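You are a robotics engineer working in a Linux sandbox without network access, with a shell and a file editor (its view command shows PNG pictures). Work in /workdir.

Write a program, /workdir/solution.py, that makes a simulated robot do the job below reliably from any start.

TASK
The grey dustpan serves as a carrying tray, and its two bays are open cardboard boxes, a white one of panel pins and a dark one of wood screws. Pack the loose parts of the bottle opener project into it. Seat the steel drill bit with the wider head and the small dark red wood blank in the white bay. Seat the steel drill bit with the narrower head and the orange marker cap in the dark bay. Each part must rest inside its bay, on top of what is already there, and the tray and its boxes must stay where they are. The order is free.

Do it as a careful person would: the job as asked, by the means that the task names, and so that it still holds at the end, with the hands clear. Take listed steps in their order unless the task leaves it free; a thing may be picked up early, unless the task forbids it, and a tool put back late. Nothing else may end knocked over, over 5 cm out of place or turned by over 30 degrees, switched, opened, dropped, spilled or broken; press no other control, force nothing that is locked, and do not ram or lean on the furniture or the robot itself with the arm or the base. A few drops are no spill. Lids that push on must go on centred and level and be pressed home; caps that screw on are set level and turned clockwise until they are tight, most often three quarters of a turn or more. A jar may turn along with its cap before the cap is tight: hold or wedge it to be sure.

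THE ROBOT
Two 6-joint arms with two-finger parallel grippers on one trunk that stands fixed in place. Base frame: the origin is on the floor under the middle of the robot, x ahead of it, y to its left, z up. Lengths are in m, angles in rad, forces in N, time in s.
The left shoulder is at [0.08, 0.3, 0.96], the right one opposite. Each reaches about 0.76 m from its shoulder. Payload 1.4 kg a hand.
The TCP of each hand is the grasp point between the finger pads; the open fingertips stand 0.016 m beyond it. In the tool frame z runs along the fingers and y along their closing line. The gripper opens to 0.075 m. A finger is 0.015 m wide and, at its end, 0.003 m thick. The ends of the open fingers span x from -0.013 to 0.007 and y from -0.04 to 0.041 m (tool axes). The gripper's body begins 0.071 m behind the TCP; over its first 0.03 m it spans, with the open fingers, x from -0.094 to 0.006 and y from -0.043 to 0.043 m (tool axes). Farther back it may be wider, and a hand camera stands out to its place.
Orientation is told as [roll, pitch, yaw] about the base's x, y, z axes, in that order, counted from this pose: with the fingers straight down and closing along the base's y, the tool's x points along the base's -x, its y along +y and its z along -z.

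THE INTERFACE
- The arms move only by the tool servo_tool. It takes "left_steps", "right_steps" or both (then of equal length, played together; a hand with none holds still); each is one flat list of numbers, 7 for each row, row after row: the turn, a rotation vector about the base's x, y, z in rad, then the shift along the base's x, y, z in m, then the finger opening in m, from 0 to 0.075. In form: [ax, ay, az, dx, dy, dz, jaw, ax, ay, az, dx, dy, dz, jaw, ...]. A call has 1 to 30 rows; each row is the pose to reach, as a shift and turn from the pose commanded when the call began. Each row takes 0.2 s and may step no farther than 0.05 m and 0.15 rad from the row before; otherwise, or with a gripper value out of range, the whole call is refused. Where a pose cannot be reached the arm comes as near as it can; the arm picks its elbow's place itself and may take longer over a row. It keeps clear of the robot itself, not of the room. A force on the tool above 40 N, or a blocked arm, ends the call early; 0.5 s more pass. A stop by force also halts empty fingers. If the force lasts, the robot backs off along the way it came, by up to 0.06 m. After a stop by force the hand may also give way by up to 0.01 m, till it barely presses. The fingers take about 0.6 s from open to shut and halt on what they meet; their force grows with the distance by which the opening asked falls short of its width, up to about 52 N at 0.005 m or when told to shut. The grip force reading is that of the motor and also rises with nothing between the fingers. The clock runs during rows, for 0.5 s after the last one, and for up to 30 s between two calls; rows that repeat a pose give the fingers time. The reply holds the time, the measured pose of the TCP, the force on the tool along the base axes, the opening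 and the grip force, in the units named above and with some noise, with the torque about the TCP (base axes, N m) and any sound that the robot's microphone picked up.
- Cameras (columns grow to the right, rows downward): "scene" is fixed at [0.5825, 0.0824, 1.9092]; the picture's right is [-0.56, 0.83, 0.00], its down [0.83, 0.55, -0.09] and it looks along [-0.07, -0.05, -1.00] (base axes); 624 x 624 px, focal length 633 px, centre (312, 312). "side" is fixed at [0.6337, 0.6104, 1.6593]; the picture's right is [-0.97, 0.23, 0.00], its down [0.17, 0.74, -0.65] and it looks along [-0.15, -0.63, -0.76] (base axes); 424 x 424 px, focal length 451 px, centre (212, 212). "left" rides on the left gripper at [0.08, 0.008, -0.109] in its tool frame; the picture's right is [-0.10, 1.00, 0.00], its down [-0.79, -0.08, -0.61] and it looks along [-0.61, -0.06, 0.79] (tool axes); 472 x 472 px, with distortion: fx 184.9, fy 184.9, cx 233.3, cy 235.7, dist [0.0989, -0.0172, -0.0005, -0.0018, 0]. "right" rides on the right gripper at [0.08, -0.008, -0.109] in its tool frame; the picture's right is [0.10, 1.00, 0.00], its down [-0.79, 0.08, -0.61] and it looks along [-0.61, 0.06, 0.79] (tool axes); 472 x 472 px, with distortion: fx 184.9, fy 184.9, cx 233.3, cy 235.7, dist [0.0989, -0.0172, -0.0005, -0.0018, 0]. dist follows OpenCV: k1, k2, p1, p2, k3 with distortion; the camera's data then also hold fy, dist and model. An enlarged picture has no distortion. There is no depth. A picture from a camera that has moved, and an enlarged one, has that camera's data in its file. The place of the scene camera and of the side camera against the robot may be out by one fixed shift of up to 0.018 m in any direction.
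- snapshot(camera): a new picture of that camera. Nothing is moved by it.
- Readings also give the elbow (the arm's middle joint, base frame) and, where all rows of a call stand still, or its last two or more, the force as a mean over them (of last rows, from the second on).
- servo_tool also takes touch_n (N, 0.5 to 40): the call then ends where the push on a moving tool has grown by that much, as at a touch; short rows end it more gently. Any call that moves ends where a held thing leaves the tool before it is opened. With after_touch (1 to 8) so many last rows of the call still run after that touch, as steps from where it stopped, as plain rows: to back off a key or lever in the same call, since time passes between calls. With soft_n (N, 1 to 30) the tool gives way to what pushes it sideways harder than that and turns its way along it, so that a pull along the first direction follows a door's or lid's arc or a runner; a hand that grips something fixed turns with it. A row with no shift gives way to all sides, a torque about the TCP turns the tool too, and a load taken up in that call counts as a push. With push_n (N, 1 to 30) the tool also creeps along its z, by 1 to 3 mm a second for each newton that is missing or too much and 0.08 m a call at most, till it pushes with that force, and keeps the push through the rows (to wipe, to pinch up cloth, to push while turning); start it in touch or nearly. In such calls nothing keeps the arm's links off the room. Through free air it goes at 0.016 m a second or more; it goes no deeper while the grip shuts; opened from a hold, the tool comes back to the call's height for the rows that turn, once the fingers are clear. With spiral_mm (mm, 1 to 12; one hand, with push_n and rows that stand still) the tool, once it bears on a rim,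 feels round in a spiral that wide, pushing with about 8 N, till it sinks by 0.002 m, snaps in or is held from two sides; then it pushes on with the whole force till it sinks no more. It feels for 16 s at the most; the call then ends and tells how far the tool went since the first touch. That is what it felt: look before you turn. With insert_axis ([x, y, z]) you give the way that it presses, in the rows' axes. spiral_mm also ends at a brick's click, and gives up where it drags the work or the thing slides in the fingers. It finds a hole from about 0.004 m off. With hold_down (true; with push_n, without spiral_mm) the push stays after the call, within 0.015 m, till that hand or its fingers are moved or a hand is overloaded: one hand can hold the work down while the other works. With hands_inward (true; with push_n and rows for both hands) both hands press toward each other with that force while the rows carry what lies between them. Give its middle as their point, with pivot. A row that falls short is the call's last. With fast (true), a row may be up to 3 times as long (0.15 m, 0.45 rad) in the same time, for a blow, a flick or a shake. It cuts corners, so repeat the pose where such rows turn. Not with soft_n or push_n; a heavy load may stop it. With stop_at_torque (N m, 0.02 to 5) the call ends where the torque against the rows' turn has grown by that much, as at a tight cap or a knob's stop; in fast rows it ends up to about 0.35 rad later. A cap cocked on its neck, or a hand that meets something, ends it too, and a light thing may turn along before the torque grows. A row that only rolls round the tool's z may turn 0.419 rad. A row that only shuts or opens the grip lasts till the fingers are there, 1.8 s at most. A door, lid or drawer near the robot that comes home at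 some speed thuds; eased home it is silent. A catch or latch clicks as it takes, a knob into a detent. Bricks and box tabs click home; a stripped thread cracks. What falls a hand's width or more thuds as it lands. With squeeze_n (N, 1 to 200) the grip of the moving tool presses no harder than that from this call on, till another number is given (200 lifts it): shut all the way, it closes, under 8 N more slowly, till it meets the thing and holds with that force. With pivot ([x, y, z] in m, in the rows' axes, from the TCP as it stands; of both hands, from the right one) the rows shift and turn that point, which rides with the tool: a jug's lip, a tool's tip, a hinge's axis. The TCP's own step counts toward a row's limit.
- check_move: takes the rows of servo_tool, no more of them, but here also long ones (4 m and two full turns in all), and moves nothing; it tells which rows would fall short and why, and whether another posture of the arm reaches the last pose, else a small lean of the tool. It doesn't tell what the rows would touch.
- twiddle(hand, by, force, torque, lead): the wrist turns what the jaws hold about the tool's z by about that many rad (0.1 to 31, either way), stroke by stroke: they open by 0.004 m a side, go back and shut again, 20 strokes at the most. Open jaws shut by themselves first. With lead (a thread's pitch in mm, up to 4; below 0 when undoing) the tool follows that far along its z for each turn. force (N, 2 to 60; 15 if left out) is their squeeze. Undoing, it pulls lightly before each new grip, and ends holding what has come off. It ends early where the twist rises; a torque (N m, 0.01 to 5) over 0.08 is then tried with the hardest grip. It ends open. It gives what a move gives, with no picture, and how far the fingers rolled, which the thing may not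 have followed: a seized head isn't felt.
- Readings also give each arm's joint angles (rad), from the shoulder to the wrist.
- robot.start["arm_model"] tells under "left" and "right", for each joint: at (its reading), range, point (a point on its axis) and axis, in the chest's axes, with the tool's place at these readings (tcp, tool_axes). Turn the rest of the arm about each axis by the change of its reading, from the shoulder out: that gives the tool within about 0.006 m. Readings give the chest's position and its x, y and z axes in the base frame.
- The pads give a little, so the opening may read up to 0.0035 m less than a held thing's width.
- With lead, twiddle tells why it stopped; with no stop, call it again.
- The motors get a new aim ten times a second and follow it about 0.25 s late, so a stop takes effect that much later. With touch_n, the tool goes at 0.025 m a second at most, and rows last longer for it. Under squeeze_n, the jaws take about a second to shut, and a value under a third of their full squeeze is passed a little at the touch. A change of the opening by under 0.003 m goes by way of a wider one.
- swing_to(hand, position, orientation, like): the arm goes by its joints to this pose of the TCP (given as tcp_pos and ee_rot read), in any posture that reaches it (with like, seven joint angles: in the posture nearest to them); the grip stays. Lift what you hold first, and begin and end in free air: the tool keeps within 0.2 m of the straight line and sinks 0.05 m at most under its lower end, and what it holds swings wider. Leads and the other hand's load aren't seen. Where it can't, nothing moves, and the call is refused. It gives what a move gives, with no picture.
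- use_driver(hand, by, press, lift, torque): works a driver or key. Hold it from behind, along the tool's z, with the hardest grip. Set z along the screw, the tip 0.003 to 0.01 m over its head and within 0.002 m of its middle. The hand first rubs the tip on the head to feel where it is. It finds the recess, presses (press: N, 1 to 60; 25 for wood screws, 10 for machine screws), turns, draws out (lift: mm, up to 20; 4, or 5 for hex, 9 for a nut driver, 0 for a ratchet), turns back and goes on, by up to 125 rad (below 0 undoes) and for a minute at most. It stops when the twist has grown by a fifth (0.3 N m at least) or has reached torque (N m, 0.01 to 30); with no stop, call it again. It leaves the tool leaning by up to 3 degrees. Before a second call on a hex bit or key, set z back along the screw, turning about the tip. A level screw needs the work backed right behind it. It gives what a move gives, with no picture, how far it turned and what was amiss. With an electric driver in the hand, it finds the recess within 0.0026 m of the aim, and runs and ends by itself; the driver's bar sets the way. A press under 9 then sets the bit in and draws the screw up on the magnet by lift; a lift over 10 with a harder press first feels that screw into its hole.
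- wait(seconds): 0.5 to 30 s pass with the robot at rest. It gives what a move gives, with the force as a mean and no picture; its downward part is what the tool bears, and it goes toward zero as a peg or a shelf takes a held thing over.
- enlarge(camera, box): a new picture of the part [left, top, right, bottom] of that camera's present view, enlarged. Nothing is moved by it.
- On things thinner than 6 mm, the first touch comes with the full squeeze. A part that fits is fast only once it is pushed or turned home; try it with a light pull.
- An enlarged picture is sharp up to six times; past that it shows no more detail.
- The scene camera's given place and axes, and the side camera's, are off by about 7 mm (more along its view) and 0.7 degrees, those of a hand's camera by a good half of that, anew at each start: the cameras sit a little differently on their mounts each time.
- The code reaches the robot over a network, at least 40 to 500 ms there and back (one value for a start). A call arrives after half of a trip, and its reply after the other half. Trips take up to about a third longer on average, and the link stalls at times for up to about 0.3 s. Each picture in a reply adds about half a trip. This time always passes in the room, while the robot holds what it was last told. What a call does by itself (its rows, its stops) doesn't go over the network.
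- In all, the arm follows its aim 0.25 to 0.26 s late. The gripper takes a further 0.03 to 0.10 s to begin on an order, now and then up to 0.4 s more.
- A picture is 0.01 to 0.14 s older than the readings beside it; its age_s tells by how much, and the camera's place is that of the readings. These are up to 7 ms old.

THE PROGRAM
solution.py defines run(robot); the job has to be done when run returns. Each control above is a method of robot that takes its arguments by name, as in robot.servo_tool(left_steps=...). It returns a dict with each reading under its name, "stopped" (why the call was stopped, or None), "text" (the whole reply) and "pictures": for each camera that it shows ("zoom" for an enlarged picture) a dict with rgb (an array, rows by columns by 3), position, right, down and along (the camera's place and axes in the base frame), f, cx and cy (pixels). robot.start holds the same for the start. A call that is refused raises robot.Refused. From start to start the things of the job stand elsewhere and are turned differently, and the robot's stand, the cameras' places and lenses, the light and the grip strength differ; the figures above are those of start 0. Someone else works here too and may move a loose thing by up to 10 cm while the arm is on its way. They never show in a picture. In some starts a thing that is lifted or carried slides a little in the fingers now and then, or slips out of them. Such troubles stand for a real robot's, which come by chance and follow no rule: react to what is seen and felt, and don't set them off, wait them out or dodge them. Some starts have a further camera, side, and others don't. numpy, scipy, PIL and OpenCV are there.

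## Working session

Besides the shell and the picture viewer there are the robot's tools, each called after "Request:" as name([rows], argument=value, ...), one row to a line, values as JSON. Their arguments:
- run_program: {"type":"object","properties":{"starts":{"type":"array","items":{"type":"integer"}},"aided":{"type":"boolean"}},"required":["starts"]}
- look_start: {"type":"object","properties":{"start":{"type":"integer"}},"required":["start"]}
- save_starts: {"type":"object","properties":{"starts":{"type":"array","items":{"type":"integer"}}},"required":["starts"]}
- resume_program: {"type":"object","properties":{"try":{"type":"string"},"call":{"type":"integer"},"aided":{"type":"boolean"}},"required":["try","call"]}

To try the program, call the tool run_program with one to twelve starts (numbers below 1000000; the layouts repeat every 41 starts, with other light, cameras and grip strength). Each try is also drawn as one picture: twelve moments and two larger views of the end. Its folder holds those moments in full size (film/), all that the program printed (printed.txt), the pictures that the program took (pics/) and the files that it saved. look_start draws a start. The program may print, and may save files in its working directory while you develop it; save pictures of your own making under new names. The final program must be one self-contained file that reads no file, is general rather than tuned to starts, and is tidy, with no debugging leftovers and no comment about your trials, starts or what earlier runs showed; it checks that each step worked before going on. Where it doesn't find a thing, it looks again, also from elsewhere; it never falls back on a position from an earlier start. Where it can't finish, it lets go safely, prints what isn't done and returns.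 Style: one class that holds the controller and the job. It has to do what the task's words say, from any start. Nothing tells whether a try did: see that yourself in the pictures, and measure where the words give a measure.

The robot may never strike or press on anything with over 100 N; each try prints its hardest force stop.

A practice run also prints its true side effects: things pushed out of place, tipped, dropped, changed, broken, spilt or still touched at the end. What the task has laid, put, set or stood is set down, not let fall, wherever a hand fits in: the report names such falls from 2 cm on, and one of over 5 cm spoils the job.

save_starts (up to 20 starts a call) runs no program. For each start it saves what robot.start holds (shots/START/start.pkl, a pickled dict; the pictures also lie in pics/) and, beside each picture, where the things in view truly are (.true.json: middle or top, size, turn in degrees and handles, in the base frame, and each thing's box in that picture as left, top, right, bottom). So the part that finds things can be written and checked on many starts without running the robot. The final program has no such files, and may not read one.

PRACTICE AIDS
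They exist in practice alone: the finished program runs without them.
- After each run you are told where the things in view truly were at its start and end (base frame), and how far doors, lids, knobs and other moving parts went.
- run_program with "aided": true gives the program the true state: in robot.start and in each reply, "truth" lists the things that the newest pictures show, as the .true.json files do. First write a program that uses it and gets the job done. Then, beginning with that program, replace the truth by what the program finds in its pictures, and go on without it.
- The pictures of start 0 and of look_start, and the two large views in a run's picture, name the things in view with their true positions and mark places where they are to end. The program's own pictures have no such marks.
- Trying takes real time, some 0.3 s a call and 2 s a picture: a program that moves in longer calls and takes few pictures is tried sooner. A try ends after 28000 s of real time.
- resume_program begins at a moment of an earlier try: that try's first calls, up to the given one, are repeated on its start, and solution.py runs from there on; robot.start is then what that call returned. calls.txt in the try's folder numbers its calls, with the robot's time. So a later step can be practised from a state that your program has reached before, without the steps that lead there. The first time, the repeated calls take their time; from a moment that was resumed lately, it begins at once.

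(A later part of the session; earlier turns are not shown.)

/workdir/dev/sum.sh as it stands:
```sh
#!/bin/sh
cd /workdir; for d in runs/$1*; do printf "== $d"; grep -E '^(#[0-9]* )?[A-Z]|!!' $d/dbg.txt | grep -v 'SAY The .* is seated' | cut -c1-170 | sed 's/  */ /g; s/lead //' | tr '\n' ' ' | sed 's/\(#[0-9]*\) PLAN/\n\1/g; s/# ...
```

```bash
cd /workdir; ls; ls dev dev/src; cat dev/sum2.sh; wc -l dev/src/*.py; cat runs/030_start36/dbg.txt | head -150
```

```text
dev
pics
runs
shots
solution.py
start0
dev:
all.py
cases_014_start0.pkl
cases_014_start1.pkl
cases_014_start3.pkl
cases_014_start7.pkl
cases_015_start10.pkl
cases_015_start15.pkl
cases_015_start19.pkl
cases_015_start5.pkl
cases_015_start6.pkl
cases_015_start9.pkl
collect.py
collect2.py
collect3.py
collect4.py
collect5.py
collect6.py
collect7.py
e1.py
e2.py
e3.py
e4.py
e5.py
e6.py
ed.py
fa.py
fake.py
faults.py
final.sh
g1.py
g2.py
g3.py
g4.py
g5.py
g6.py
g7.py
g8.py
g9.py
grips_017_start49.pkl
grips_017_start53.pkl
grips_017_start59.pkl
grips_019_start82.pkl
grips_019_start83.pkl
grips_019_start84.pkl
grips_019_start85.pkl
grips_019_start86.pkl
grips_019_start87.pkl
grips_019_start88.pkl
grips_019_start89.pkl
grips_019_start90.pkl
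grips_019_start91.pkl
held_014_start0.pkl
held_014_start1.pkl
held_014_start3.pkl
held_014_start7.pkl
held_015_start10.pkl
held_015_start15.pkl
held_015_start19.pkl
held_015_start5.pkl
held_015_start6.pkl
held_015_start9.pkl
held_016_start43.pkl
held_016_start45.pkl
held_016_start49.pkl
held_016_start52.pkl
held_016_start53.pkl
held_016_start54.pkl
held_016_start57.pkl
held_016_start58.pkl
kin.py
lay.py
load.py
loc2.pkl
loc3.pkl
loc4.pkl
m0.png
m1.png
m2.png
mk.sh
mont.py
only.py
ontray_015_start10.pkl
ontray_015_start15.pkl
ontray_015_start19.pkl
ontray_015_start5.pkl
ontray_015_start6.pkl
ontray_015_start9.pkl
ontray_016_start43.pkl
ontray_016_start45.pkl
ontray_016_start49.pkl
ontray_016_start52.pkl
ontray_016_start53.pkl
ontray_016_start54.pkl
ontray_016_start57.pkl
ontray_016_start58.pkl
ontray_017_start49.pkl
ontray_017_start53.pkl
ontray_017_start59.pkl
ontray_018_start42.pkl
ontray_018_start46.pkl
ontray_018_start50.pkl
ontray_021_start130.pkl
ontray_021_start89.pkl
ontray_021_start94.pkl
ontray_021_start96.pkl
ontray_021_start97.pkl
ontray_021_start99.pkl
ontray_025_start207.pkl
ontray_025_start208.pkl
ontray_025_start209.pkl
ontray_025_start211.pkl
ontray_026_start130.pkl
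ontray_026_start165.pkl
ontray_026_start171.pkl
ontray_026_start205.pkl
ontray_026_start212.pkl
ontray_026_start217.pkl
ontray_026_start219.pkl
ontray_026_start94.pkl
p1.py
p2.py
peek.py
plans_017_start49.pkl
plans_017_start53.pkl
plans_017_start59.pkl
rec.py
replay.py
rest_014_start0.pkl
rest_014_start1.pkl
rest_014_start3.pkl
rest_014_start7.pkl
rest_015_start10.pkl
rest_015_start15.pkl
rest_015_start19.pkl
rest_015_start5.pkl
rest_015_start6.pkl
rest_015_start9.pkl
rest_016_start43.pkl
rest_016_start45.pkl
rest_016_start49.pkl
rest_016_start52.pkl
rest_016_start53.pkl
rest_016_start54.pkl
rest_016_start57.pkl
rest_016_start58.pkl
scenes_014_start0.pkl
scenes_014_start1.pkl
scenes_014_start3.pkl
scenes_014_start7.pkl
scenes_015_start10.pkl
scenes_015_start15.pkl
scenes_015_start19.pkl
scenes_015_start5.pkl
scenes_015_start6.pkl
scenes_015_start9.pkl
scenes_016_start43.pkl
scenes_016_start45.pkl
scenes_016_start49.pkl
scenes_016_start52.pkl
scenes_016_start53.pkl
scenes_016_start54.pkl
scenes_016_start57.pkl
scenes_016_start58.pkl
seg.pkl
show.py
show2.py
show3.py
sight_014_start0.pkl
sight_014_start1.pkl
sight_014_start3.pkl
sight_014_start7.pkl
sight_015_start10.pkl
sight_015_start15.pkl
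sight_015_start19.pkl
sight_015_start5.pkl
sight_015_start6.pkl
sight_015_start9.pkl
sizes_017_start49.pkl
sizes_017_start53.pkl
sizes_017_start59.pkl
src
src_016
src_026
sum.sh
sum2.sh
summ.py
t.png
t1.py
t10.py
t11.py
t12.py
t13.py
t14.py
t15.py
t16.py
t17.py
t18.py
t19.py
t2.py
t20.py
t21.py
t22.py
t23.py
t24.py
t25.py
t26.py
t27.py
t28.py
t29.py
t3.py
t30.py
t31.py
t32.py
t33.py
t34.py
t35.py
t36.py
t37.py
t38.py
t39.py
t4.py
t40.py
t41.py
t42.py
t43.py
t44.py
t45.py
t46.py
t47.py
t48.py
t49.py
t5.py
t50.py
t51.py
t52.py
t53.py
t54.py
t6.py
t60.py
t61.py
t62.py
t7.py
t8.py
t9.py
t_a.png
t_mark.png
t_narr.png
t_wide.png
t_wood.png
tile.py
tr.py
trace.py
unused.py
vis.py
x1.py
x2.py

dev/src:
a_head.py
b_arm.py
c_sight.py
d_scene.py
e_plan.py
f_job.py
#!/bin/sh
# only what is out of the ordinary
cd /workdir; dev/sum.sh $1 | sed -E 's/ tilt \[[-0-9 ]*\] \[[-0-9 ]*\] \[[-0-9 ]*\]//; s/LETGO *SEATED \[[-0-9 ]*\]/ok/; s/#[0-9]+ NO SIGHT [lr] /ns /g; s/  */ /g' | awk '/^==/{printf "\n%s",$2; next} /^#[0-9]+ [a-z]+ [lr] w[0-9]+ [0-9]+ [0-9]+ (ns )*ok *(CPU.*)?$/{printf " %s%s:%s/%s",substr($2,1,2),$4,$5,$6; next} {printf "\n  %s\n",substr($0,1,330)}' | grep -v '^$'
  500 dev/src/a_head.py
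  159 dev/src/b_arm.py
  210 dev/src/c_sight.py
  336 dev/src/d_scene.py
  223 dev/src/e_plan.py
  260 dev/src/f_job.py
 1688 total
#6   fit wide 0.55 [-35 160 913]
#7   fit wood 0.79 [73 178 911]
#8   fit narr 0.64 [12 -119 908]
#9   fit mark 0.88 [-102 -145 907]
#18   jaw 10.0 9.3 moved [0.0 -1.1 0.0]
#20   jaw 75.0 74.9 moved [0.1 0.0 -0.1]
#21   eye [13.0 -3.1 -11.4]
#23   sight l 0.91 [-7.8 30.6 3.6] [1.4 -0.4 -4.1]
#25   sight l 0.90 [0.1 1.4 -1.1] [0.2 0.4 0.0]
#27   sight l 0.91 [0.3 0.4 -0.7] [-0.0 -0.0 -0.1]
#31   jaw 10.0 9.9 moved [1.8 0.3 0.0]
#33   jaw 75.0 74.9 moved [0.3 0.1 -0.3]
#34   eye [2.3 -1.6 -4.6]
#36   sight r 0.89 [0.5 -3.4 2.7] [-2.2 -2.0 -1.5]
#38   sight r 0.94 [-1.0 1.8 -0.3] [0.2 0.1 0.1]
#40   sight r 0.94 [-0.3 1.0 1.7] [-0.4 -0.1 -0.3]
#42 PLAN wide  l w10 3 9 tilt [30] [-4 -5 -3] [16 -21 -48]
#43   jaw 75.0 74.9 moved [-0.9 -0.1 -0.4]
#45   sight l 0.91 [1.3 0.6 -0.2] [0.2 -0.0 0.1]
#45   fit wide 0.62 [-38 163 913] [-2.4 3.1 0.0] [-1.1]
#47   steer 1 [0.7] lead [0 0 5] 
#48   sight l 0.91 [0.4 -0.6 0.0] [-0.1 -0.1 0.0]
#48   fit wide 0.63 [-37 163 913] [-2.2 3.1 0.0] [-1.0]
#49   jaw 26.0 25.6 moved [0.1 0.1 0.1]
#58   steer 9 [1.5] lead [-5 -1 12] 
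#59   jaw 0.0 9.0 moved [1.7 0.5 0.4]
#62 SLID 0.43 5.1 [-1] 
#62   replan 8 [-5 -6 -6] [17 -21 -48]
#64   sight l 0.92 [1.3 1.6 -1.8] [0.3 0.3 -0.2]
#65 SLID 0.41 3.8 [-1] 
#65   replan 8 [-4 -6 -6] [16 -20 -48]
#68   steer 2 [3.6] lead [-3 1 -5] 
#69   sight l 0.88 [-0.3 1.7 0.5] [-0.3 0.1 -1.0]
#70   held 0.43 0.5 [0] 
#79 LEAD [1 18 -4]
#80 BLOCKED 10 [9.6] lead [-1 5 -6] 
#86   steer 4 [1.8] lead [-5 -2 -7] 
#87   sight l 0.87 [-1.6 1.8 1.4] [-0.5 0.1 -1.0]
#88   held 0.43 0.2 [0] 
#98 LEAD [5 -9 21]
#99 BLOCKED 11 [22.7] lead [2 -3 6] 
#103   steer 2 [1.6] lead [-5 -2 -20] 
#104   sight l 0.88 [-1.9 1.9 0.9] [-0.6 0.1 -1.0]
#105   held 0.42 0.1 [0] 
#113   steer 8 [3.6] lead [1 14 -8] 
#114   jaw 15.6 15.4 moved [-1.2 -11.4 7.0]
#115 LETGO  
#120   fit wide 0.49 [11 -232 913] [4.2 -231.5 -7.0] [58.6]
#121   fit wide 0.34 [-345 -399 913] [-351.7 -398.7 -7.0] [-117.0]
#122   fit wide 0.29 [-315 555 913] [-321.7 556.0 -7.0] [166.1]
#123   fit wide 0.58 [-22 -504 913] [-29.4 -503.4 -7.0] [-3.3]
#123 SEATED wide [7 -1 920] 
#124   fit wood 0.81 [73 179 911] [-0.0 -0.1 0.0] [0.2]
#125   fit narr 0.64 [12 -119 908] [-0.0 -0.0 0.0] [-0.0]
#126   fit mark 0.87 [-102 -145 907] [-0.0 -0.0 0.0] [0.1]
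#126 PLAN wood  l w21 2 8 tilt [48] [-10 -4 -3] [15 11 -9]
#127   jaw 75.0 74.9 moved [-1.3 0.2 0.2]
#129   sight l 0.90 [0.9 1.6 -1.9] [0.1 0.2 0.1]
#129   fit wood 0.91 [73 181 911] [-0.1 2.3 0.0] [-0.5]
#132   steer 2 [2.3] lead [0 1 5] 
#133   sight l 0.88 [0.7 0.8 -0.4] [-0.1 -0.1 -0.0]
#133   fit wood 0.83 [73 182 911] [0.1 2.6 0.0] [-0.2]
#134   jaw 37.6 37.8 moved [0.0 -0.2 0.2]
#137   steer 3 [1.5] lead [1 -1 9] 
#138   jaw 0.0 21.8 moved [0.0 0.1 -0.5]
#141   held 0.90 0.0 [0] 
#141   replan 7 [-12 -2 -4] [20 12 -3]
#143   sight l 0.90 [1.2 4.2 -2.7] [0.1 -0.1 0.3]
#144   held 0.84 0.0 [0] 
#148   steer 3 [3.6] lead [-1 2 5] 
#149   sight l 0.89 [0.6 -2.1 1.0] [0.1 0.0 -0.2]
#150   held 0.88 0.0 [0] 
#157   steer 7 [2.1] lead [0 2 6] 
#158   jaw 28.8 28.5 moved [0.7 -0.2 -1.6]
#159 LETGO  
#163 SEATED wood [2 -12 918] 
#164   fit narr 0.63 [12 -119 908] [-0.0 0.0 0.0] [0.0]
#165   fit mark 0.87 [-102 -145 907] [-0.0 -0.2 0.0] [-0.2]
#165 PLAN narr  r w10 1 5 tilt [32] [-5 -4 -17] [16 -29 -31]
#166   jaw 75.0 74.9 moved [-2.4 0.5 -0.3]
#168   sight r 0.92 [-1.0 -0.2 -1.8] [-0.1 -0.1 0.2]
#168   fit narr 0.65 [12 -120 908] [0.1 -1.1 0.0] [0.7]
#172   steer 3 [0.8] lead [0 -2 7] 
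#173   sight r 0.91 [-0.2 0.0 -0.5] [-0.1 -0.1 -0.1]
#173   fit narr 0.65 [11 -120 908] [-0.9 -1.0 0.0] [1.1]
#174   jaw 26.0 26.2 moved [-0.2 -0.5 -2.1]
#179   steer 5 [1.0] lead [2 -1 8] 
#180   jaw 0.0 8.3 moved [1.1 1.9 0.0]
#183   held 0.74 0.0 [0] 
#183   replan 5 [-6 -4 -16] [15 -27 -31]
#185   sight r 0.92 [0.2 2.9 -0.3] [0.0 -0.0 0.1]
#186   held 0.68 0.0 [0] 
#189   steer 2 [3.3] lead [-2 -4 -2] 
#190   sight r 0.78 [-1.4 3.5 -0.8] [-0.2 -0.1 -0.1]
#191   held 0.69 0.0 [0] 
#204   steer 13 [4.2] lead [-2 -4 -3] 
#205   jaw 15.3 15.4 moved [1.5 0.8 3.4]
#206 LETGO  
#211   fit narr 0.64 [-20 -390 908] [-25.2 -384.4 -7.0] [-1.3]
#212   fit narr 0.31 [-282 695 908] [-286.7 701.2 -7.0] [56.3]
#213   fit narr 0.34 [-442 608 908] [-447.5 614.1 -7.0] [149.3]
#214   fit narr 0.37 [-38 -56 908] [-43.6 -49.8 -7.0] [71.9]
#214 SEATED narr [5 -6 915] 
#215   fit mark 0.87 [-101 -145 907] [0.0 0.2 0.0] [0.2]
#215 PLAN mark  r w13 1 4 tilt [12] [1 -12 -16] [177 -11 30]
#216   jaw 75.0 74.9 moved [-0.5 -0.1 -0.3]
#218   sight r 0.89 [0.3 -0.9 -0.5] [-0.3 -0.3 0.0]
#218   fit mark 0.85 [-101 -144 907] [-0.3 0.5 0.0] [-0.4]
#222   steer 3 [1.0] lead [-1 -2 4] 
#223   sight r 0.89 [-0.1 0.1 -0.3] [-0.2 -0.0 -0.1]
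#223   fit mark 0.82 [-101 -144 907] [-0.2 0.9 0.0] [0.4]
#224   jaw 29.6 29.8 moved [0.0 0.4 -0.1]
#230   steer 6 [1.2] lead [0 0 10] 
#231   jaw 0.0 13.8 moved [1.2 0.1 0.1]
#234   held 0.87 0.0 [0] 
#234   replan 3 [2 -12 -17] [178 -11 29]
#236   sight r 0.93 [-0.3 0.2 -0.2] [0.1 0.1 -0.2]
#237   held 0.74 0.0 [0] 
#244   steer 6 [2.1] lead [-1 0 5] 
#245   sight r 0.83 [-0.1 0.6 -0.4] [-0.3 -0.1 -0.1]
#246   held 0.79 0.0 [0] 
#250   steer 4 [1.9] lead [-2 2 8] 
#251   jaw 20.8 20.8 moved [0.1 0.2 -0.5]
#252 LETGO  
#256 SEATED mark [12 3 914] 
SAY The wide drill bit is seated in the white bay.
SAY The wood blank is seated in the white bay.
SAY The narrow drill bit is seated in the dark bay.
SAY The marker cap is seated in the dark bay.
CPU 63
```

```bash
cd /workdir/dev/src; cat a_head.py
```

```text
"""Packs two drill bits, a wood blank and a marker cap into the two boxes in the dustpan.

The scene camera gives a map of the bench: its wood grain, the tray, the bays and the parts.
Each hand finds its true pose on that map by matching the grain in its own camera. Grasp and
release are planned together against a height map, and every step is checked before the next.
Lengths are in m, angles in rad; a pose is a position and a rotation matrix.
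"""
from functools import partial
from itertools import product
from types import SimpleNamespace as Record

import cv2
import numpy as np
from scipy import ndimage
from scipy.spatial.transform import Rotation

X, Y, Z = np.eye(3)
DOWN = np.diag([-1.0, 1.0, -1.0])
HANDS = {"left": 1, "right": -1}
JAW_OPEN = 0.075
SPARE = 0.016
LET_GO = 0.006
EMPTY = 0.004
FINGERTIP = 0.016
PINCH = np.array([-0.002, 0.0, 0.008])

# Joints, in order: heading, shoulder, elbow bend, wrist pitch, wrist swing, roll.
SHOULDER_OUT, UPPER_ARM, FOREARM, WRIST = 0.020, 0.264, 0.2523, 0.074
FOREARM_KINK = 0.24
WRIST_TO_TCP = np.array([0.044, 0.0, 0.166])
RAISE = np.array([0.0, -1.0, 0.0, 0.0, 0.0, 0.0])
JOINT_LOW = np.array([-1.5, -0.6, 0.24, -1.5, -1.5, -2.03])
JOINT_HIGH = np.array([1.5, 2.0, 2.6, 1.49, 1.5, 2.03])
JOINT_RESERVE = np.array([0.1, 0.1, 0.15, 0.07, 0.2, 0.08])
JOINT_DOUBT = np.array([0.005, 0.006, 0.006, 0.025, 0.025, 0.06])
HEADING_PLAY = 0.0022
STEERING = np.array([1.0, 1.0, 0.0, 1.0, 0.0, 0.0])

BENCH = 0.900
RIM = BENCH + 0.055
FILL = BENCH + 0.007
SEATED = -0.028
RISKY = 120
TRAY_HALF = np.array([0.109, 0.122])
TRAY_CREST = -0.06
BOX_HALF = np.array([0.056, 0.036])
BOTTOM_HALF = np.array([0.053, 0.031])
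CARD = 0.0014
MAP_ORIGIN = np.array([0.15, -0.80])
MAP_SIZE = np.array([0.90, 1.60])
MAP_MIDDLE = np.r_[MAP_ORIGIN + MAP_SIZE / 2, BENCH]
MAP_DOUBT = np.array([0.018, 0.018, 0.006, 0.008, 0.008, 0.012, 0.015])
GRAIN_CELL = 0.0005
RELIEF_CELL = 0.001

# A part lies along its own x, head forward; a piece is (from, to, half width).
PARTS = {
    "wide drill bit": dict(
        bay="white", colour="steel", square=False, balance=0.020, hold=(-0.030, 0.012),
        pieces=[(-0.0455, 0.0275, 0.005), (0.0275, 0.0425, 0.0175), (0.0425, 0.0455, 0.001)]),
    "wood blank": dict(
        bay="white", colour="red", square=True, balance=0.0, hold=(-0.018, 0.018),
        pieces=[(-0.028, 0.028, 0.0108)]),
    "narrow drill bit": dict(
        bay="dark", colour="steel", square=False, balance=0.005, hold=(-0.030, 0.015),
        pieces=[(-0.0455, 0.0330, 0.005), (0.0330, 0.0425, 0.010), (0.0425, 0.0455, 0.001)]),
    "marker cap": dict(
        bay="dark", colour="orange", square=False, balance=0.0, hold=(-0.016, 0.016),
        pieces=[(-0.026, 0.026, 0.0068)]),
}


def rotation(vector):
    vector = np.asarray(vector, float)
    return Rotation.from_rotvec(vector.reshape(-1, 3)).as_matrix().reshape(*vector.shape, 3)


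def about(axis, angle):
    return rotation(np.multiply.outer(angle, axis))


def turn_between(start, end):
    return Rotation.from_matrix(end @ inverse(start)).as_rotvec()


def heading_of(rot):
    return np.arctan2(rot[1, 0], rot[0, 0])


def inverse(rot):
    return np.swapaxes(rot, -1, -2)


def turned(rot, vector):
    return (rot @ np.asarray(vector)[..., None])[..., 0]


def placed(points, pos, rot):
    """Points of a body at one pose, or at each of many."""
    return points @ inverse(rot) + pos[..., None, :]


def length(vector):
    return np.linalg.norm(vector, axis=-1)


def dot(a, b):
    return (a * b).sum(axis=-1, keepdims=True)


def unit(vector):
    return vector / np.maximum(length(vector), 1e-9)[..., None]


def vectors(*parts):
    return np.stack(np.broadcast_arrays(*parts), axis=-1).astype(float)


def polyline(corners, step):
    corners = np.asarray(corners, float)
    return np.vstack([np.linspace(a, b, int(length(b - a) / step) + 1, endpoint=False)
                      for a, b in zip(corners, corners[1:])])


def over(value, limit):
    return np.maximum(value - limit, 0.0)


def ramp(value, low, high):
    return np.clip((value - low) / (high - low), 0.0, 1.0)


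def scatter(shift, turn):
    """The covariance of a pose that is uncertain by this much."""
    return np.diag(np.repeat([shift, turn], 3) ** 2)


def blur(image, sigma):
    return cv2.GaussianBlur(image.astype(np.float32), (0, 0), sigma)


def disc(radius):
    return cv2.getStructuringElement(cv2.MORPH_ELLIPSE, (2 * int(round(radius)) + 1,) * 2)


def blobs(mask, radius):
    """Outlines of those parts of a mask that have room for a disc of this radius."""
    mask = cv2.morphologyEx(mask.astype(np.uint8), cv2.MORPH_OPEN, disc(radius))
    return cv2.findContours(mask, cv2.RETR_EXTERNAL, cv2.CHAIN_APPROX_SIMPLE)[0]


def paint(mask, pixels):
    """Fills the hull of these places in a mask."""
    cv2.fillConvexPoly(mask, cv2.convexHull(np.round(pixels).astype(np.int32)), 1)


def sample(image, pixels):
    """Bilinear values at (column, row) places; zero outside the image."""
    flat = np.clip(pixels, -9, 30000).reshape(-1, 2).astype(np.float32)
    padded = np.pad(flat, ((0, 1024 - len(flat) % 1024), (0, 0))).reshape(-1, 1024, 2)
    values = cv2.remap(np.asarray(image, np.float32), padded, None, cv2.INTER_LINEAR)
    values = values.reshape(-1, *image.shape[2:])[:len(flat)]
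    return values.reshape(pixels.shape[:-1] + image.shape[2:])


def search(cost, seeds, spread, size=300, rounds=10):
    """Least of cost, which rates many parameter rows at once, by a shrinking random search."""
    rng = np.random.default_rng(0)
    best = np.atleast_2d(np.asarray(seeds, float))
    costs = cost(best)
    for scale in np.geomspace(1.0, 0.03, rounds):
        a, b, c = best[rng.integers(len(best), size=(3, size))]
        trial = a + rng.normal(size=a.shape) * spread * scale
        trial += (b - c) * rng.choice([0.0, 0.6], (size, 1)) * (scale < 1.0)
        best, costs = np.vstack([best, trial]), np.r_[costs, cost(trial)]
        keep = np.argsort(costs)[:size // 10]
        best, costs = best[keep], costs[keep]
    return best[0], costs[0]


def view_of(picture):
    axes = np.array([picture["right"], picture["down"], picture["along"]]).T
    return Record(pos=np.array(picture["position"], float),
                  rot=Rotation.from_matrix(axes).as_matrix(),
                  focal=np.array([picture["f"], picture.get("fy", picture["f"])]),
                  centre=np.array([picture["cx"], picture["cy"]]) - 0.5,
                  dist=picture.get("dist"), rgb=np.asarray(picture["rgb"], np.float32),
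                  hidden=np.zeros(picture["rgb"].shape[:2], np.uint8))


def project(view, points):
    local = (points - view.pos) @ view.rot
    depth = np.maximum(local[..., 2], 1e-4)
    x, y = np.clip(local[..., 0] / depth, -3, 3), np.clip(local[..., 1] / depth, -3, 3)
    if view.dist is not None:
        k1, k2, p1, p2, k3 = view.dist
        r = np.minimum(x * x + y * y, 3.0)
        gain = 1 + r * (k1 + r * (k2 + r * k3))
        x, y = (x * gain + 2 * p1 * x * y + p2 * (r + 2 * x * x),
                y * gain + p1 * (r + 2 * y * y) + 2 * p2 * x * y)
    return view.centre + view.focal * vectors(x, y)


def rays_at(view, pixels):
    """The directions in which an enlarged picture shows these places."""
    flat = (pixels - view.centre) / view.focal
    return unit(vectors(flat[..., 0], flat[..., 1], 1)) @ view.rot.T


def to_level(eye, rays, level=BENCH):
    """Rays from the eye, stretched down to a level."""
    return rays * ((level - eye[2]) / np.minimum(rays[..., 2], -1e-4))[..., None]


def grid(xs, ys, z):
    return vectors(xs[:, None], ys[None, :], z)


def map_grid(cell, z):
    xs, ys = (o + cell * np.arange(round(s / cell)) for o, s in zip(MAP_ORIGIN, MAP_SIZE))
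    return grid(xs, ys, z)


def map_pixels(points, cell):
    return ((points[..., :2] - MAP_ORIGIN) / cell)[..., ::-1]


def brightness(rgb):
    return np.log(rgb.mean(axis=-1) + 8)


def colours(rgb):
    """How well each pixel fits each material, 0 to 1, judged against the tint of the wood."""
    tints = np.log(blur(rgb, 1.0) + 4) @ np.float32([[1, 0, 1], [-1, 1, 0], [0, -1, 0]])
    wooden = (tints[..., 1] > 0.25) & (tints[..., 0] > 0.08) & (tints[..., 0] < 0.5)
    usual = np.median(tints[wooden], axis=0) if wooden.mean() > 0.03 else [0.25, 0.42, 5.1]
    red, yellow, light = np.moveaxis(tints - usual, -1, 0)
    reddish = ramp(red - 0.6 * yellow, 0.11, 0.21)
    vivid = ramp(red + np.maximum(light / 2, -0.2), 0.22, 0.32)
    return {"wood": ramp(red, 0.22, 0.12) * ramp(red, -0.16, -0.10) * ramp(yellow, -0.20, -0.10),
            "steel": (1 - reddish) * ramp(yellow, -0.04, -0.18),
            "red": reddish * (1 - vivid),
            "orange": reddish * vivid,
            "bright": ramp(light, -1.1, -0.2)}


def grain(rgb, mask, cell):
    """The wood's fine pattern within the mask, free of light and shade."""
    mask = mask.astype(np.float32)

    def mean(values, radius):
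        return blur(values * mask, radius / cell) / np.maximum(blur(mask, radius / cell), 1e-3)

    level = brightness(rgb)
    detail = (mean(level, 0.0006) - mean(level, 0.003)) * mask
    return detail / np.sqrt(mean(detail ** 2, 0.008) + 0.012 ** 2)


def pattern_around(view, pos, rot, half):
    """The fine pattern that a picture shows on a level rectangle."""
    xs, ys = (GRAIN_CELL * np.arange(-count, count + 1) for count in half // GRAIN_CELL)
    level = brightness(sample(view.rgb, project(view, placed(grid(xs, ys, 0), pos, rot))))
    return np.tanh(5 * (blur(level, 0.8) - blur(level, 4)))


def changes(rgb, before):
    """How far the fine pattern differs, 0 to 1, from an earlier picture's, but for small shifts."""
    levels = (brightness(blur(each, 0.8)) for each in (rgb, before))
    now, then = (level - blur(level, 2.5) for level in levels)
    least, matched = np.inf, then
    for shift in np.ndindex(9, 9):
        shifted = np.roll(then, np.subtract(shift, 4), (0, 1))
        misfit = cv2.blur(np.minimum(np.abs(now - shifted), 0.1), (41, 41))
        least, matched = np.minimum(least, misfit), np.where(misfit < least, shifted, matched)
    strength = blur(now ** 2 + matched ** 2, 2) + 0.03 ** 2
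    return ramp(blur((now - matched) ** 2, 2) / strength, 0.25, 0.6)


def edge_field(rgb):
    """Each pixel's edge direction, doubled so that it doesn't matter which side is darker."""
    down, right = np.gradient(np.log(blur(rgb, 0.9) + 12), axis=(0, 1))
    doubled = ((right + 1j * down) ** 2).sum(axis=-1)
    return vectors(doubled.real, doubled.imag) / (np.abs(doubled)[..., None] + 0.006)


def resting_pose(part, x, y, yaw, floor=BENCH):
    """The pose in which a part lies on a level floor."""
    tail, _, thin = part.pieces[0]
    neck, _, thick = max(part.pieces, key=lambda piece: piece[2])
    pitch = (thick - thin) / max(neck - tail, 1e-3)
    return vectors(x, y, floor + thin - tail * pitch), about(Z, yaw) @ about(Y, -pitch)


def settled(part, pose):
    """The pose in which a part lies on the boxes' fill, straight below this one."""
    return resting_pose(part, *pose.pos[:2], heading_of(pose.rot), FILL)


def leaning_pose(part, x, y, yaw, relief):
    """The pose in which a part lies lowest on a height map."""
    along, thick = np.vstack([vectors(np.linspace(start, end, int((end - start) / 0.005) + 2), half)
                              for start, end, half in part.pieces]).T
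    pos = vectors(x, y, BENCH)
    rot = about(Z, yaw)[..., None, :, :] @ about(Y, np.radians(np.arange(-48, 49, 3)))
    axis = pos[..., None, None, :] + along[:, None] * rot[..., None, :, 0]
    rise = (BENCH + sample(relief, map_pixels(axis, RELIEF_CELL)) + thick - axis[..., 2]).max(-1)
    lowest = np.eye(rise.shape[-1])[(rise + part.balance * rot[..., 2, 0]).argmin(axis=-1)]
    return pos + dot(lowest, rise) * Z, (lowest[..., None, None] * rot).sum(axis=-3)


def tray_corners(pos, rot):
    (a, b), high = TRAY_HALF, RIM - BENCH
    corners = vectors([a, -a, -a, TRAY_CREST], [[-b], [b]], [0, 0, high, high])
    return placed(corners.reshape(-1, 3), pos, rot)


def grip_of(part, tool):
    """The part's pose in the tool's frame."""
    return (part.pos - tool.pos) @ tool.rot, tool.rot.T @ part.rot


def holding(grip, pos, rot):
    """The tool's poses that give a held part these."""
    return pos - rot @ grip[1].T @ grip[0], rot @ grip[1].T


def is_over(points, frame, half):
    """Whether each point lies over the rectangle around a frame's middle."""
    return np.all(np.abs((points - frame.pos) @ frame.rot)[..., :2] < half, axis=-1)


def require(condition, setback):
    if not condition:
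        raise RuntimeError(setback)


def surface(part, pieces=None):
    """Points on a part's surface, in its own frame."""
    rings = []
    for start, end, half in pieces or part.pieces:
        angle = np.linspace(0, 2 * np.pi, 16 if half > 0.008 else 8, endpoint=False)
        ring = vectors(0, np.cos(angle), np.sin(angle))
        ring *= half / (np.abs(ring).max(axis=1, keepdims=True) if part.square else 1)
        rings += [ring + X * s for s in np.linspace(start, end, int((end - start) / 0.007) + 2)]
    return np.vstack(rings)


def end_heights(part, pos, rot):
    """How far the lowest points of a part's tail and of its head are above the boxes' rim."""
    skin = surface(part)
    heights = placed(skin, pos, rot)[..., 2] - RIM
    ends = skin[:, 0] == skin[:, 0].min(), skin[:, 0] > skin[:, 0].max() - 0.004
    return np.array([heights[..., end].min(axis=-1) for end in ends])


def box_outline(part, pos, rot, eye):
    _, end, half = part.pieces[0]
    faces = np.array([np.roll(np.diag([1, a, b]), axis, axis=1)
                      for axis in range(3) for a in (-1, 1) for b in (-1, 1)]).repeat(7, axis=0)
    steps = np.tile(np.linspace(-0.75, 0.75, 7), 12)[:, None]
    points = placed((steps * faces[:, 0] + faces[:, 1] + faces[:, 2]) * [end, half, half], pos, rot)
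    along, first, second = (faces[:, index] @ inverse(rot) for index in range(3))
    normals = unit(np.cross(along, points - eye))
    return (points, normals * np.sign(dot(normals, first + second)),
            (dot(first, points - eye) * dot(second, points - eye))[..., 0] < 0)


def round_outline(part, pos, rot, eye):
    pos, axis = pos[:, None], rot[:, None, :, 0]
    side = unit(np.cross(axis, pos - eye))
    arc = np.linspace(-1.1, 1.1, 14)[:, None]
    points, normals = [], []
    for index, (start, end, half) in enumerate(part.pieces[:2]):
        along = np.linspace(start + 0.002, end - 0.002, 6 if index else 16)[:, None]
        for sign, face in ((-1, start), (1, end)):
            points.append(pos + along * axis + sign * half * side)
            normals.append(sign * side + 0 * along)
            if index == 0 and sign > 0 and len(part.pieces) > 1:
                continue
            ahead, top = np.cross(unit(pos + face * axis - eye), side), np.cross(axis, side)
            slant = dot(top, ahead)
            angles = arc[np.abs(arc[:, 0]) > 0.55 * (index and sign < 0)]
            across, out = np.sin(angles) * side, sign * np.cos(angles)
            points.append(pos + face * axis + half * (across + out * np.sign(slant) * top))
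            normals.append(unit(np.abs(slant) * across + out * ahead))
    points, normals = np.concatenate(points, axis=1), np.concatenate(normals, axis=1)
    return points, normals, np.ones(points.shape[:2])


def outline(part, pos, rot, eye):
    """Points on a part's edges at many poses, their outward normals, and which are its outline."""
    return (box_outline if part.square else round_outline)(part, pos, rot, eye)


def finger_section(z):
    """Least and greatest x of a finger, and its thickness, at this z of the tool."""
    return (np.interp(z, [-0.056, -0.050, -0.038, FINGERTIP], [-0.094, -0.090, -0.058, -0.004]),
            0.0065,
            np.interp(z, [-0.060, -0.0135, FINGERTIP], [0.0285, 0.0081, 0.00285]))


def gripper_points(opening):
    """Points on the edges of the fingers, the gripper's body and its camera, in the tool frame."""
    z = np.r_[np.arange(FINGERTIP, -0.04, -0.004), -0.044, -0.050, -0.056]
    back, front, thick = finger_section(z)
    edges = (front, 0), (front, thick), (back, 0), (back, thick * (1 + 0.4 * ramp(z, 0, -0.055)))
    points = [vectors(x, side * (opening / 2 + y), z) for side in (-1, 1) for x, y in edges]
    rails = polyline([[0.009, 0.05, 0], [-0.097, 0.05, 0], [-0.097, -0.05, 0], [0.009, -0.05, 0],
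                      [0.009, 0.05, 0]], 0.015)
    motor = about(Z, np.arange(10) * np.pi / 5) @ (0.033 * X) - WRIST_TO_TCP[0] * X
    camera = np.array([[0.073, 0, -0.122], [0.087, 0, -0.137], [0.102, 0, -0.122],
                       [0.089, 0, -0.107], [0.040, 0, -0.120]])
    return np.vstack(points + [rails - Z * depth for depth in (0.060, 0.087)]
                     + [motor - Z * depth for depth in (0.140, 0.190)]
                     + [camera + Y * y for y in (-0.022, 0.0, 0.022)])


def pose_for(hand, joints):
    heading, shoulder, bend, pitch, swing, roll = np.moveaxis(joints, -1, 0)
    forearm = shoulder + bend
    tilt = forearm + FOREARM_KINK + pitch - np.pi
    out, up = (UPPER_ARM * wave(shoulder) + FOREARM * wave(forearm) - WRIST * wave(tilt)
               for wave in (np.sin, np.cos))
    rot = about(Z, heading) @ about(Y, tilt) @ about(X, swing) @ about(Z, roll) @ DOWN
    wrist = hand.base + turned(about(Z, heading), vectors(SHOULDER_OUT + out, 0, up))
    return wrist + rot @ WRIST_TO_TCP, rot


def joints_for(hand, pos, rot):
    """The joints for a pose; where it is out of reach, the bend is negative."""
    wrist = pos - rot @ WRIST_TO_TCP - hand.base
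    heading = np.arctan2(wrist[..., 1], wrist[..., 0])
    local = about(Z, -heading) @ rot @ DOWN
    tilt = np.arctan2(local[..., 0, 2], local[..., 2, 2])
    out = length(wrist[..., :2]) - SHOULDER_OUT + WRIST * np.sin(tilt)
    up = wrist[..., 2] + WRIST * np.cos(tilt)
    cosine = (out ** 2 + up ** 2 - UPPER_ARM ** 2 - FOREARM ** 2) / (2 * UPPER_ARM * FOREARM)
    bend = np.arccos(np.clip(cosine, -1, 1))
    shoulder = np.arctan2(out, up) - np.arctan2(FOREARM * np.sin(bend),
                                                UPPER_ARM + FOREARM * np.cos(bend))
    return vectors(heading, shoulder, bend - np.sqrt(2 * over(cosine, 1)),
                   tilt + np.pi - shoulder - bend - FOREARM_KINK,
                   -np.arcsin(np.clip(local[..., 1, 2], -1, 1)),
                   np.arctan2(local[..., 1, 0], local[..., 1, 1]))


def jacobian(hand, joints):
    pos, rot = pose_for(hand, joints)
    nudged_pos, nudged_rot = pose_for(hand, joints + 1e-4 * np.eye(6))
    return np.c_[nudged_pos - pos, turn_between(rot, nudged_rot)].T / 1e-4


def steering(hand, joints, shift):
    """The turns of heading, shoulder and wrist pitch for a shift, held back at full stretch."""
    rates = jacobian(hand, joints)[:3] * STEERING
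    return rates.T @ np.linalg.solve(rates @ rates.T + 0.02 ** 2 * np.eye(3), shift)


def joints_near(hand, pos, rot):
    """Joints within their range that hold the TCP at a place; the tool leans where it must."""
    joints = np.clip(joints_for(hand, pos, rot), JOINT_LOW, JOINT_HIGH)
    for _ in range(12):
        miss = pos - pose_for(hand, joints)[0]
        joints = np.clip(joints + steering(hand, joints, miss), JOINT_LOW, JOINT_HIGH)
    lean = length(turn_between(rot, pose_for(hand, joints)[1]))
    require(length(miss) < 0.002 and lean < 0.2, "that is out of the arm's reach")
    return joints


def strain(joints):
    """How much of its reserve the worst joint uses; over 1 is beyond its range."""
    return 1 - (np.minimum(joints - JOINT_LOW, JOINT_HIGH - joints) / JOINT_RESERVE).min(axis=-1)


def raised(hand, joints, height):
    """The joints with the tool lifted by the shoulder alone, which is all but straight up."""
    lever = length((pose_for(hand, joints)[0] - hand.base)[..., :2]) - SHOULDER_OUT
    return joints + np.multiply.outer(height / lever, RAISE)


def block(frame, low, high):
    """A solid between two corners, given in the frame of a body."""
    low, high = np.asarray(low, float), np.asarray(high, float)
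    return Record(pos=frame.pos + frame.rot @ (low + high) / 2, rot=frame.rot,
                  half=np.abs(high - low) / 2)


def clearance(points, blocks, enough=0.03):
    """The signed distance of each point from the nearest block, up to what is enough."""
    room = np.full(points.shape[:-1], enough).ravel()
    flat = points.reshape(-1, 3).T
    index = np.flatnonzero(flat[2] < RIM + 0.03 + enough)
    flat = np.ascontiguousarray(flat[:, index])
    for solid in blocks:
        beyond = np.abs(solid.rot.T @ flat - (solid.pos @ solid.rot)[:, None]) - solid.half[:, None]
        near = np.flatnonzero(beyond.max(axis=0) < enough)
        beyond = beyond[:, near]
        distance = length(over(beyond, 0).T) + np.minimum(beyond.max(axis=0), 0)
        room[index[near]] = np.minimum(room[index[near]], distance)
    return room.reshape(points.shape[:-1])
```

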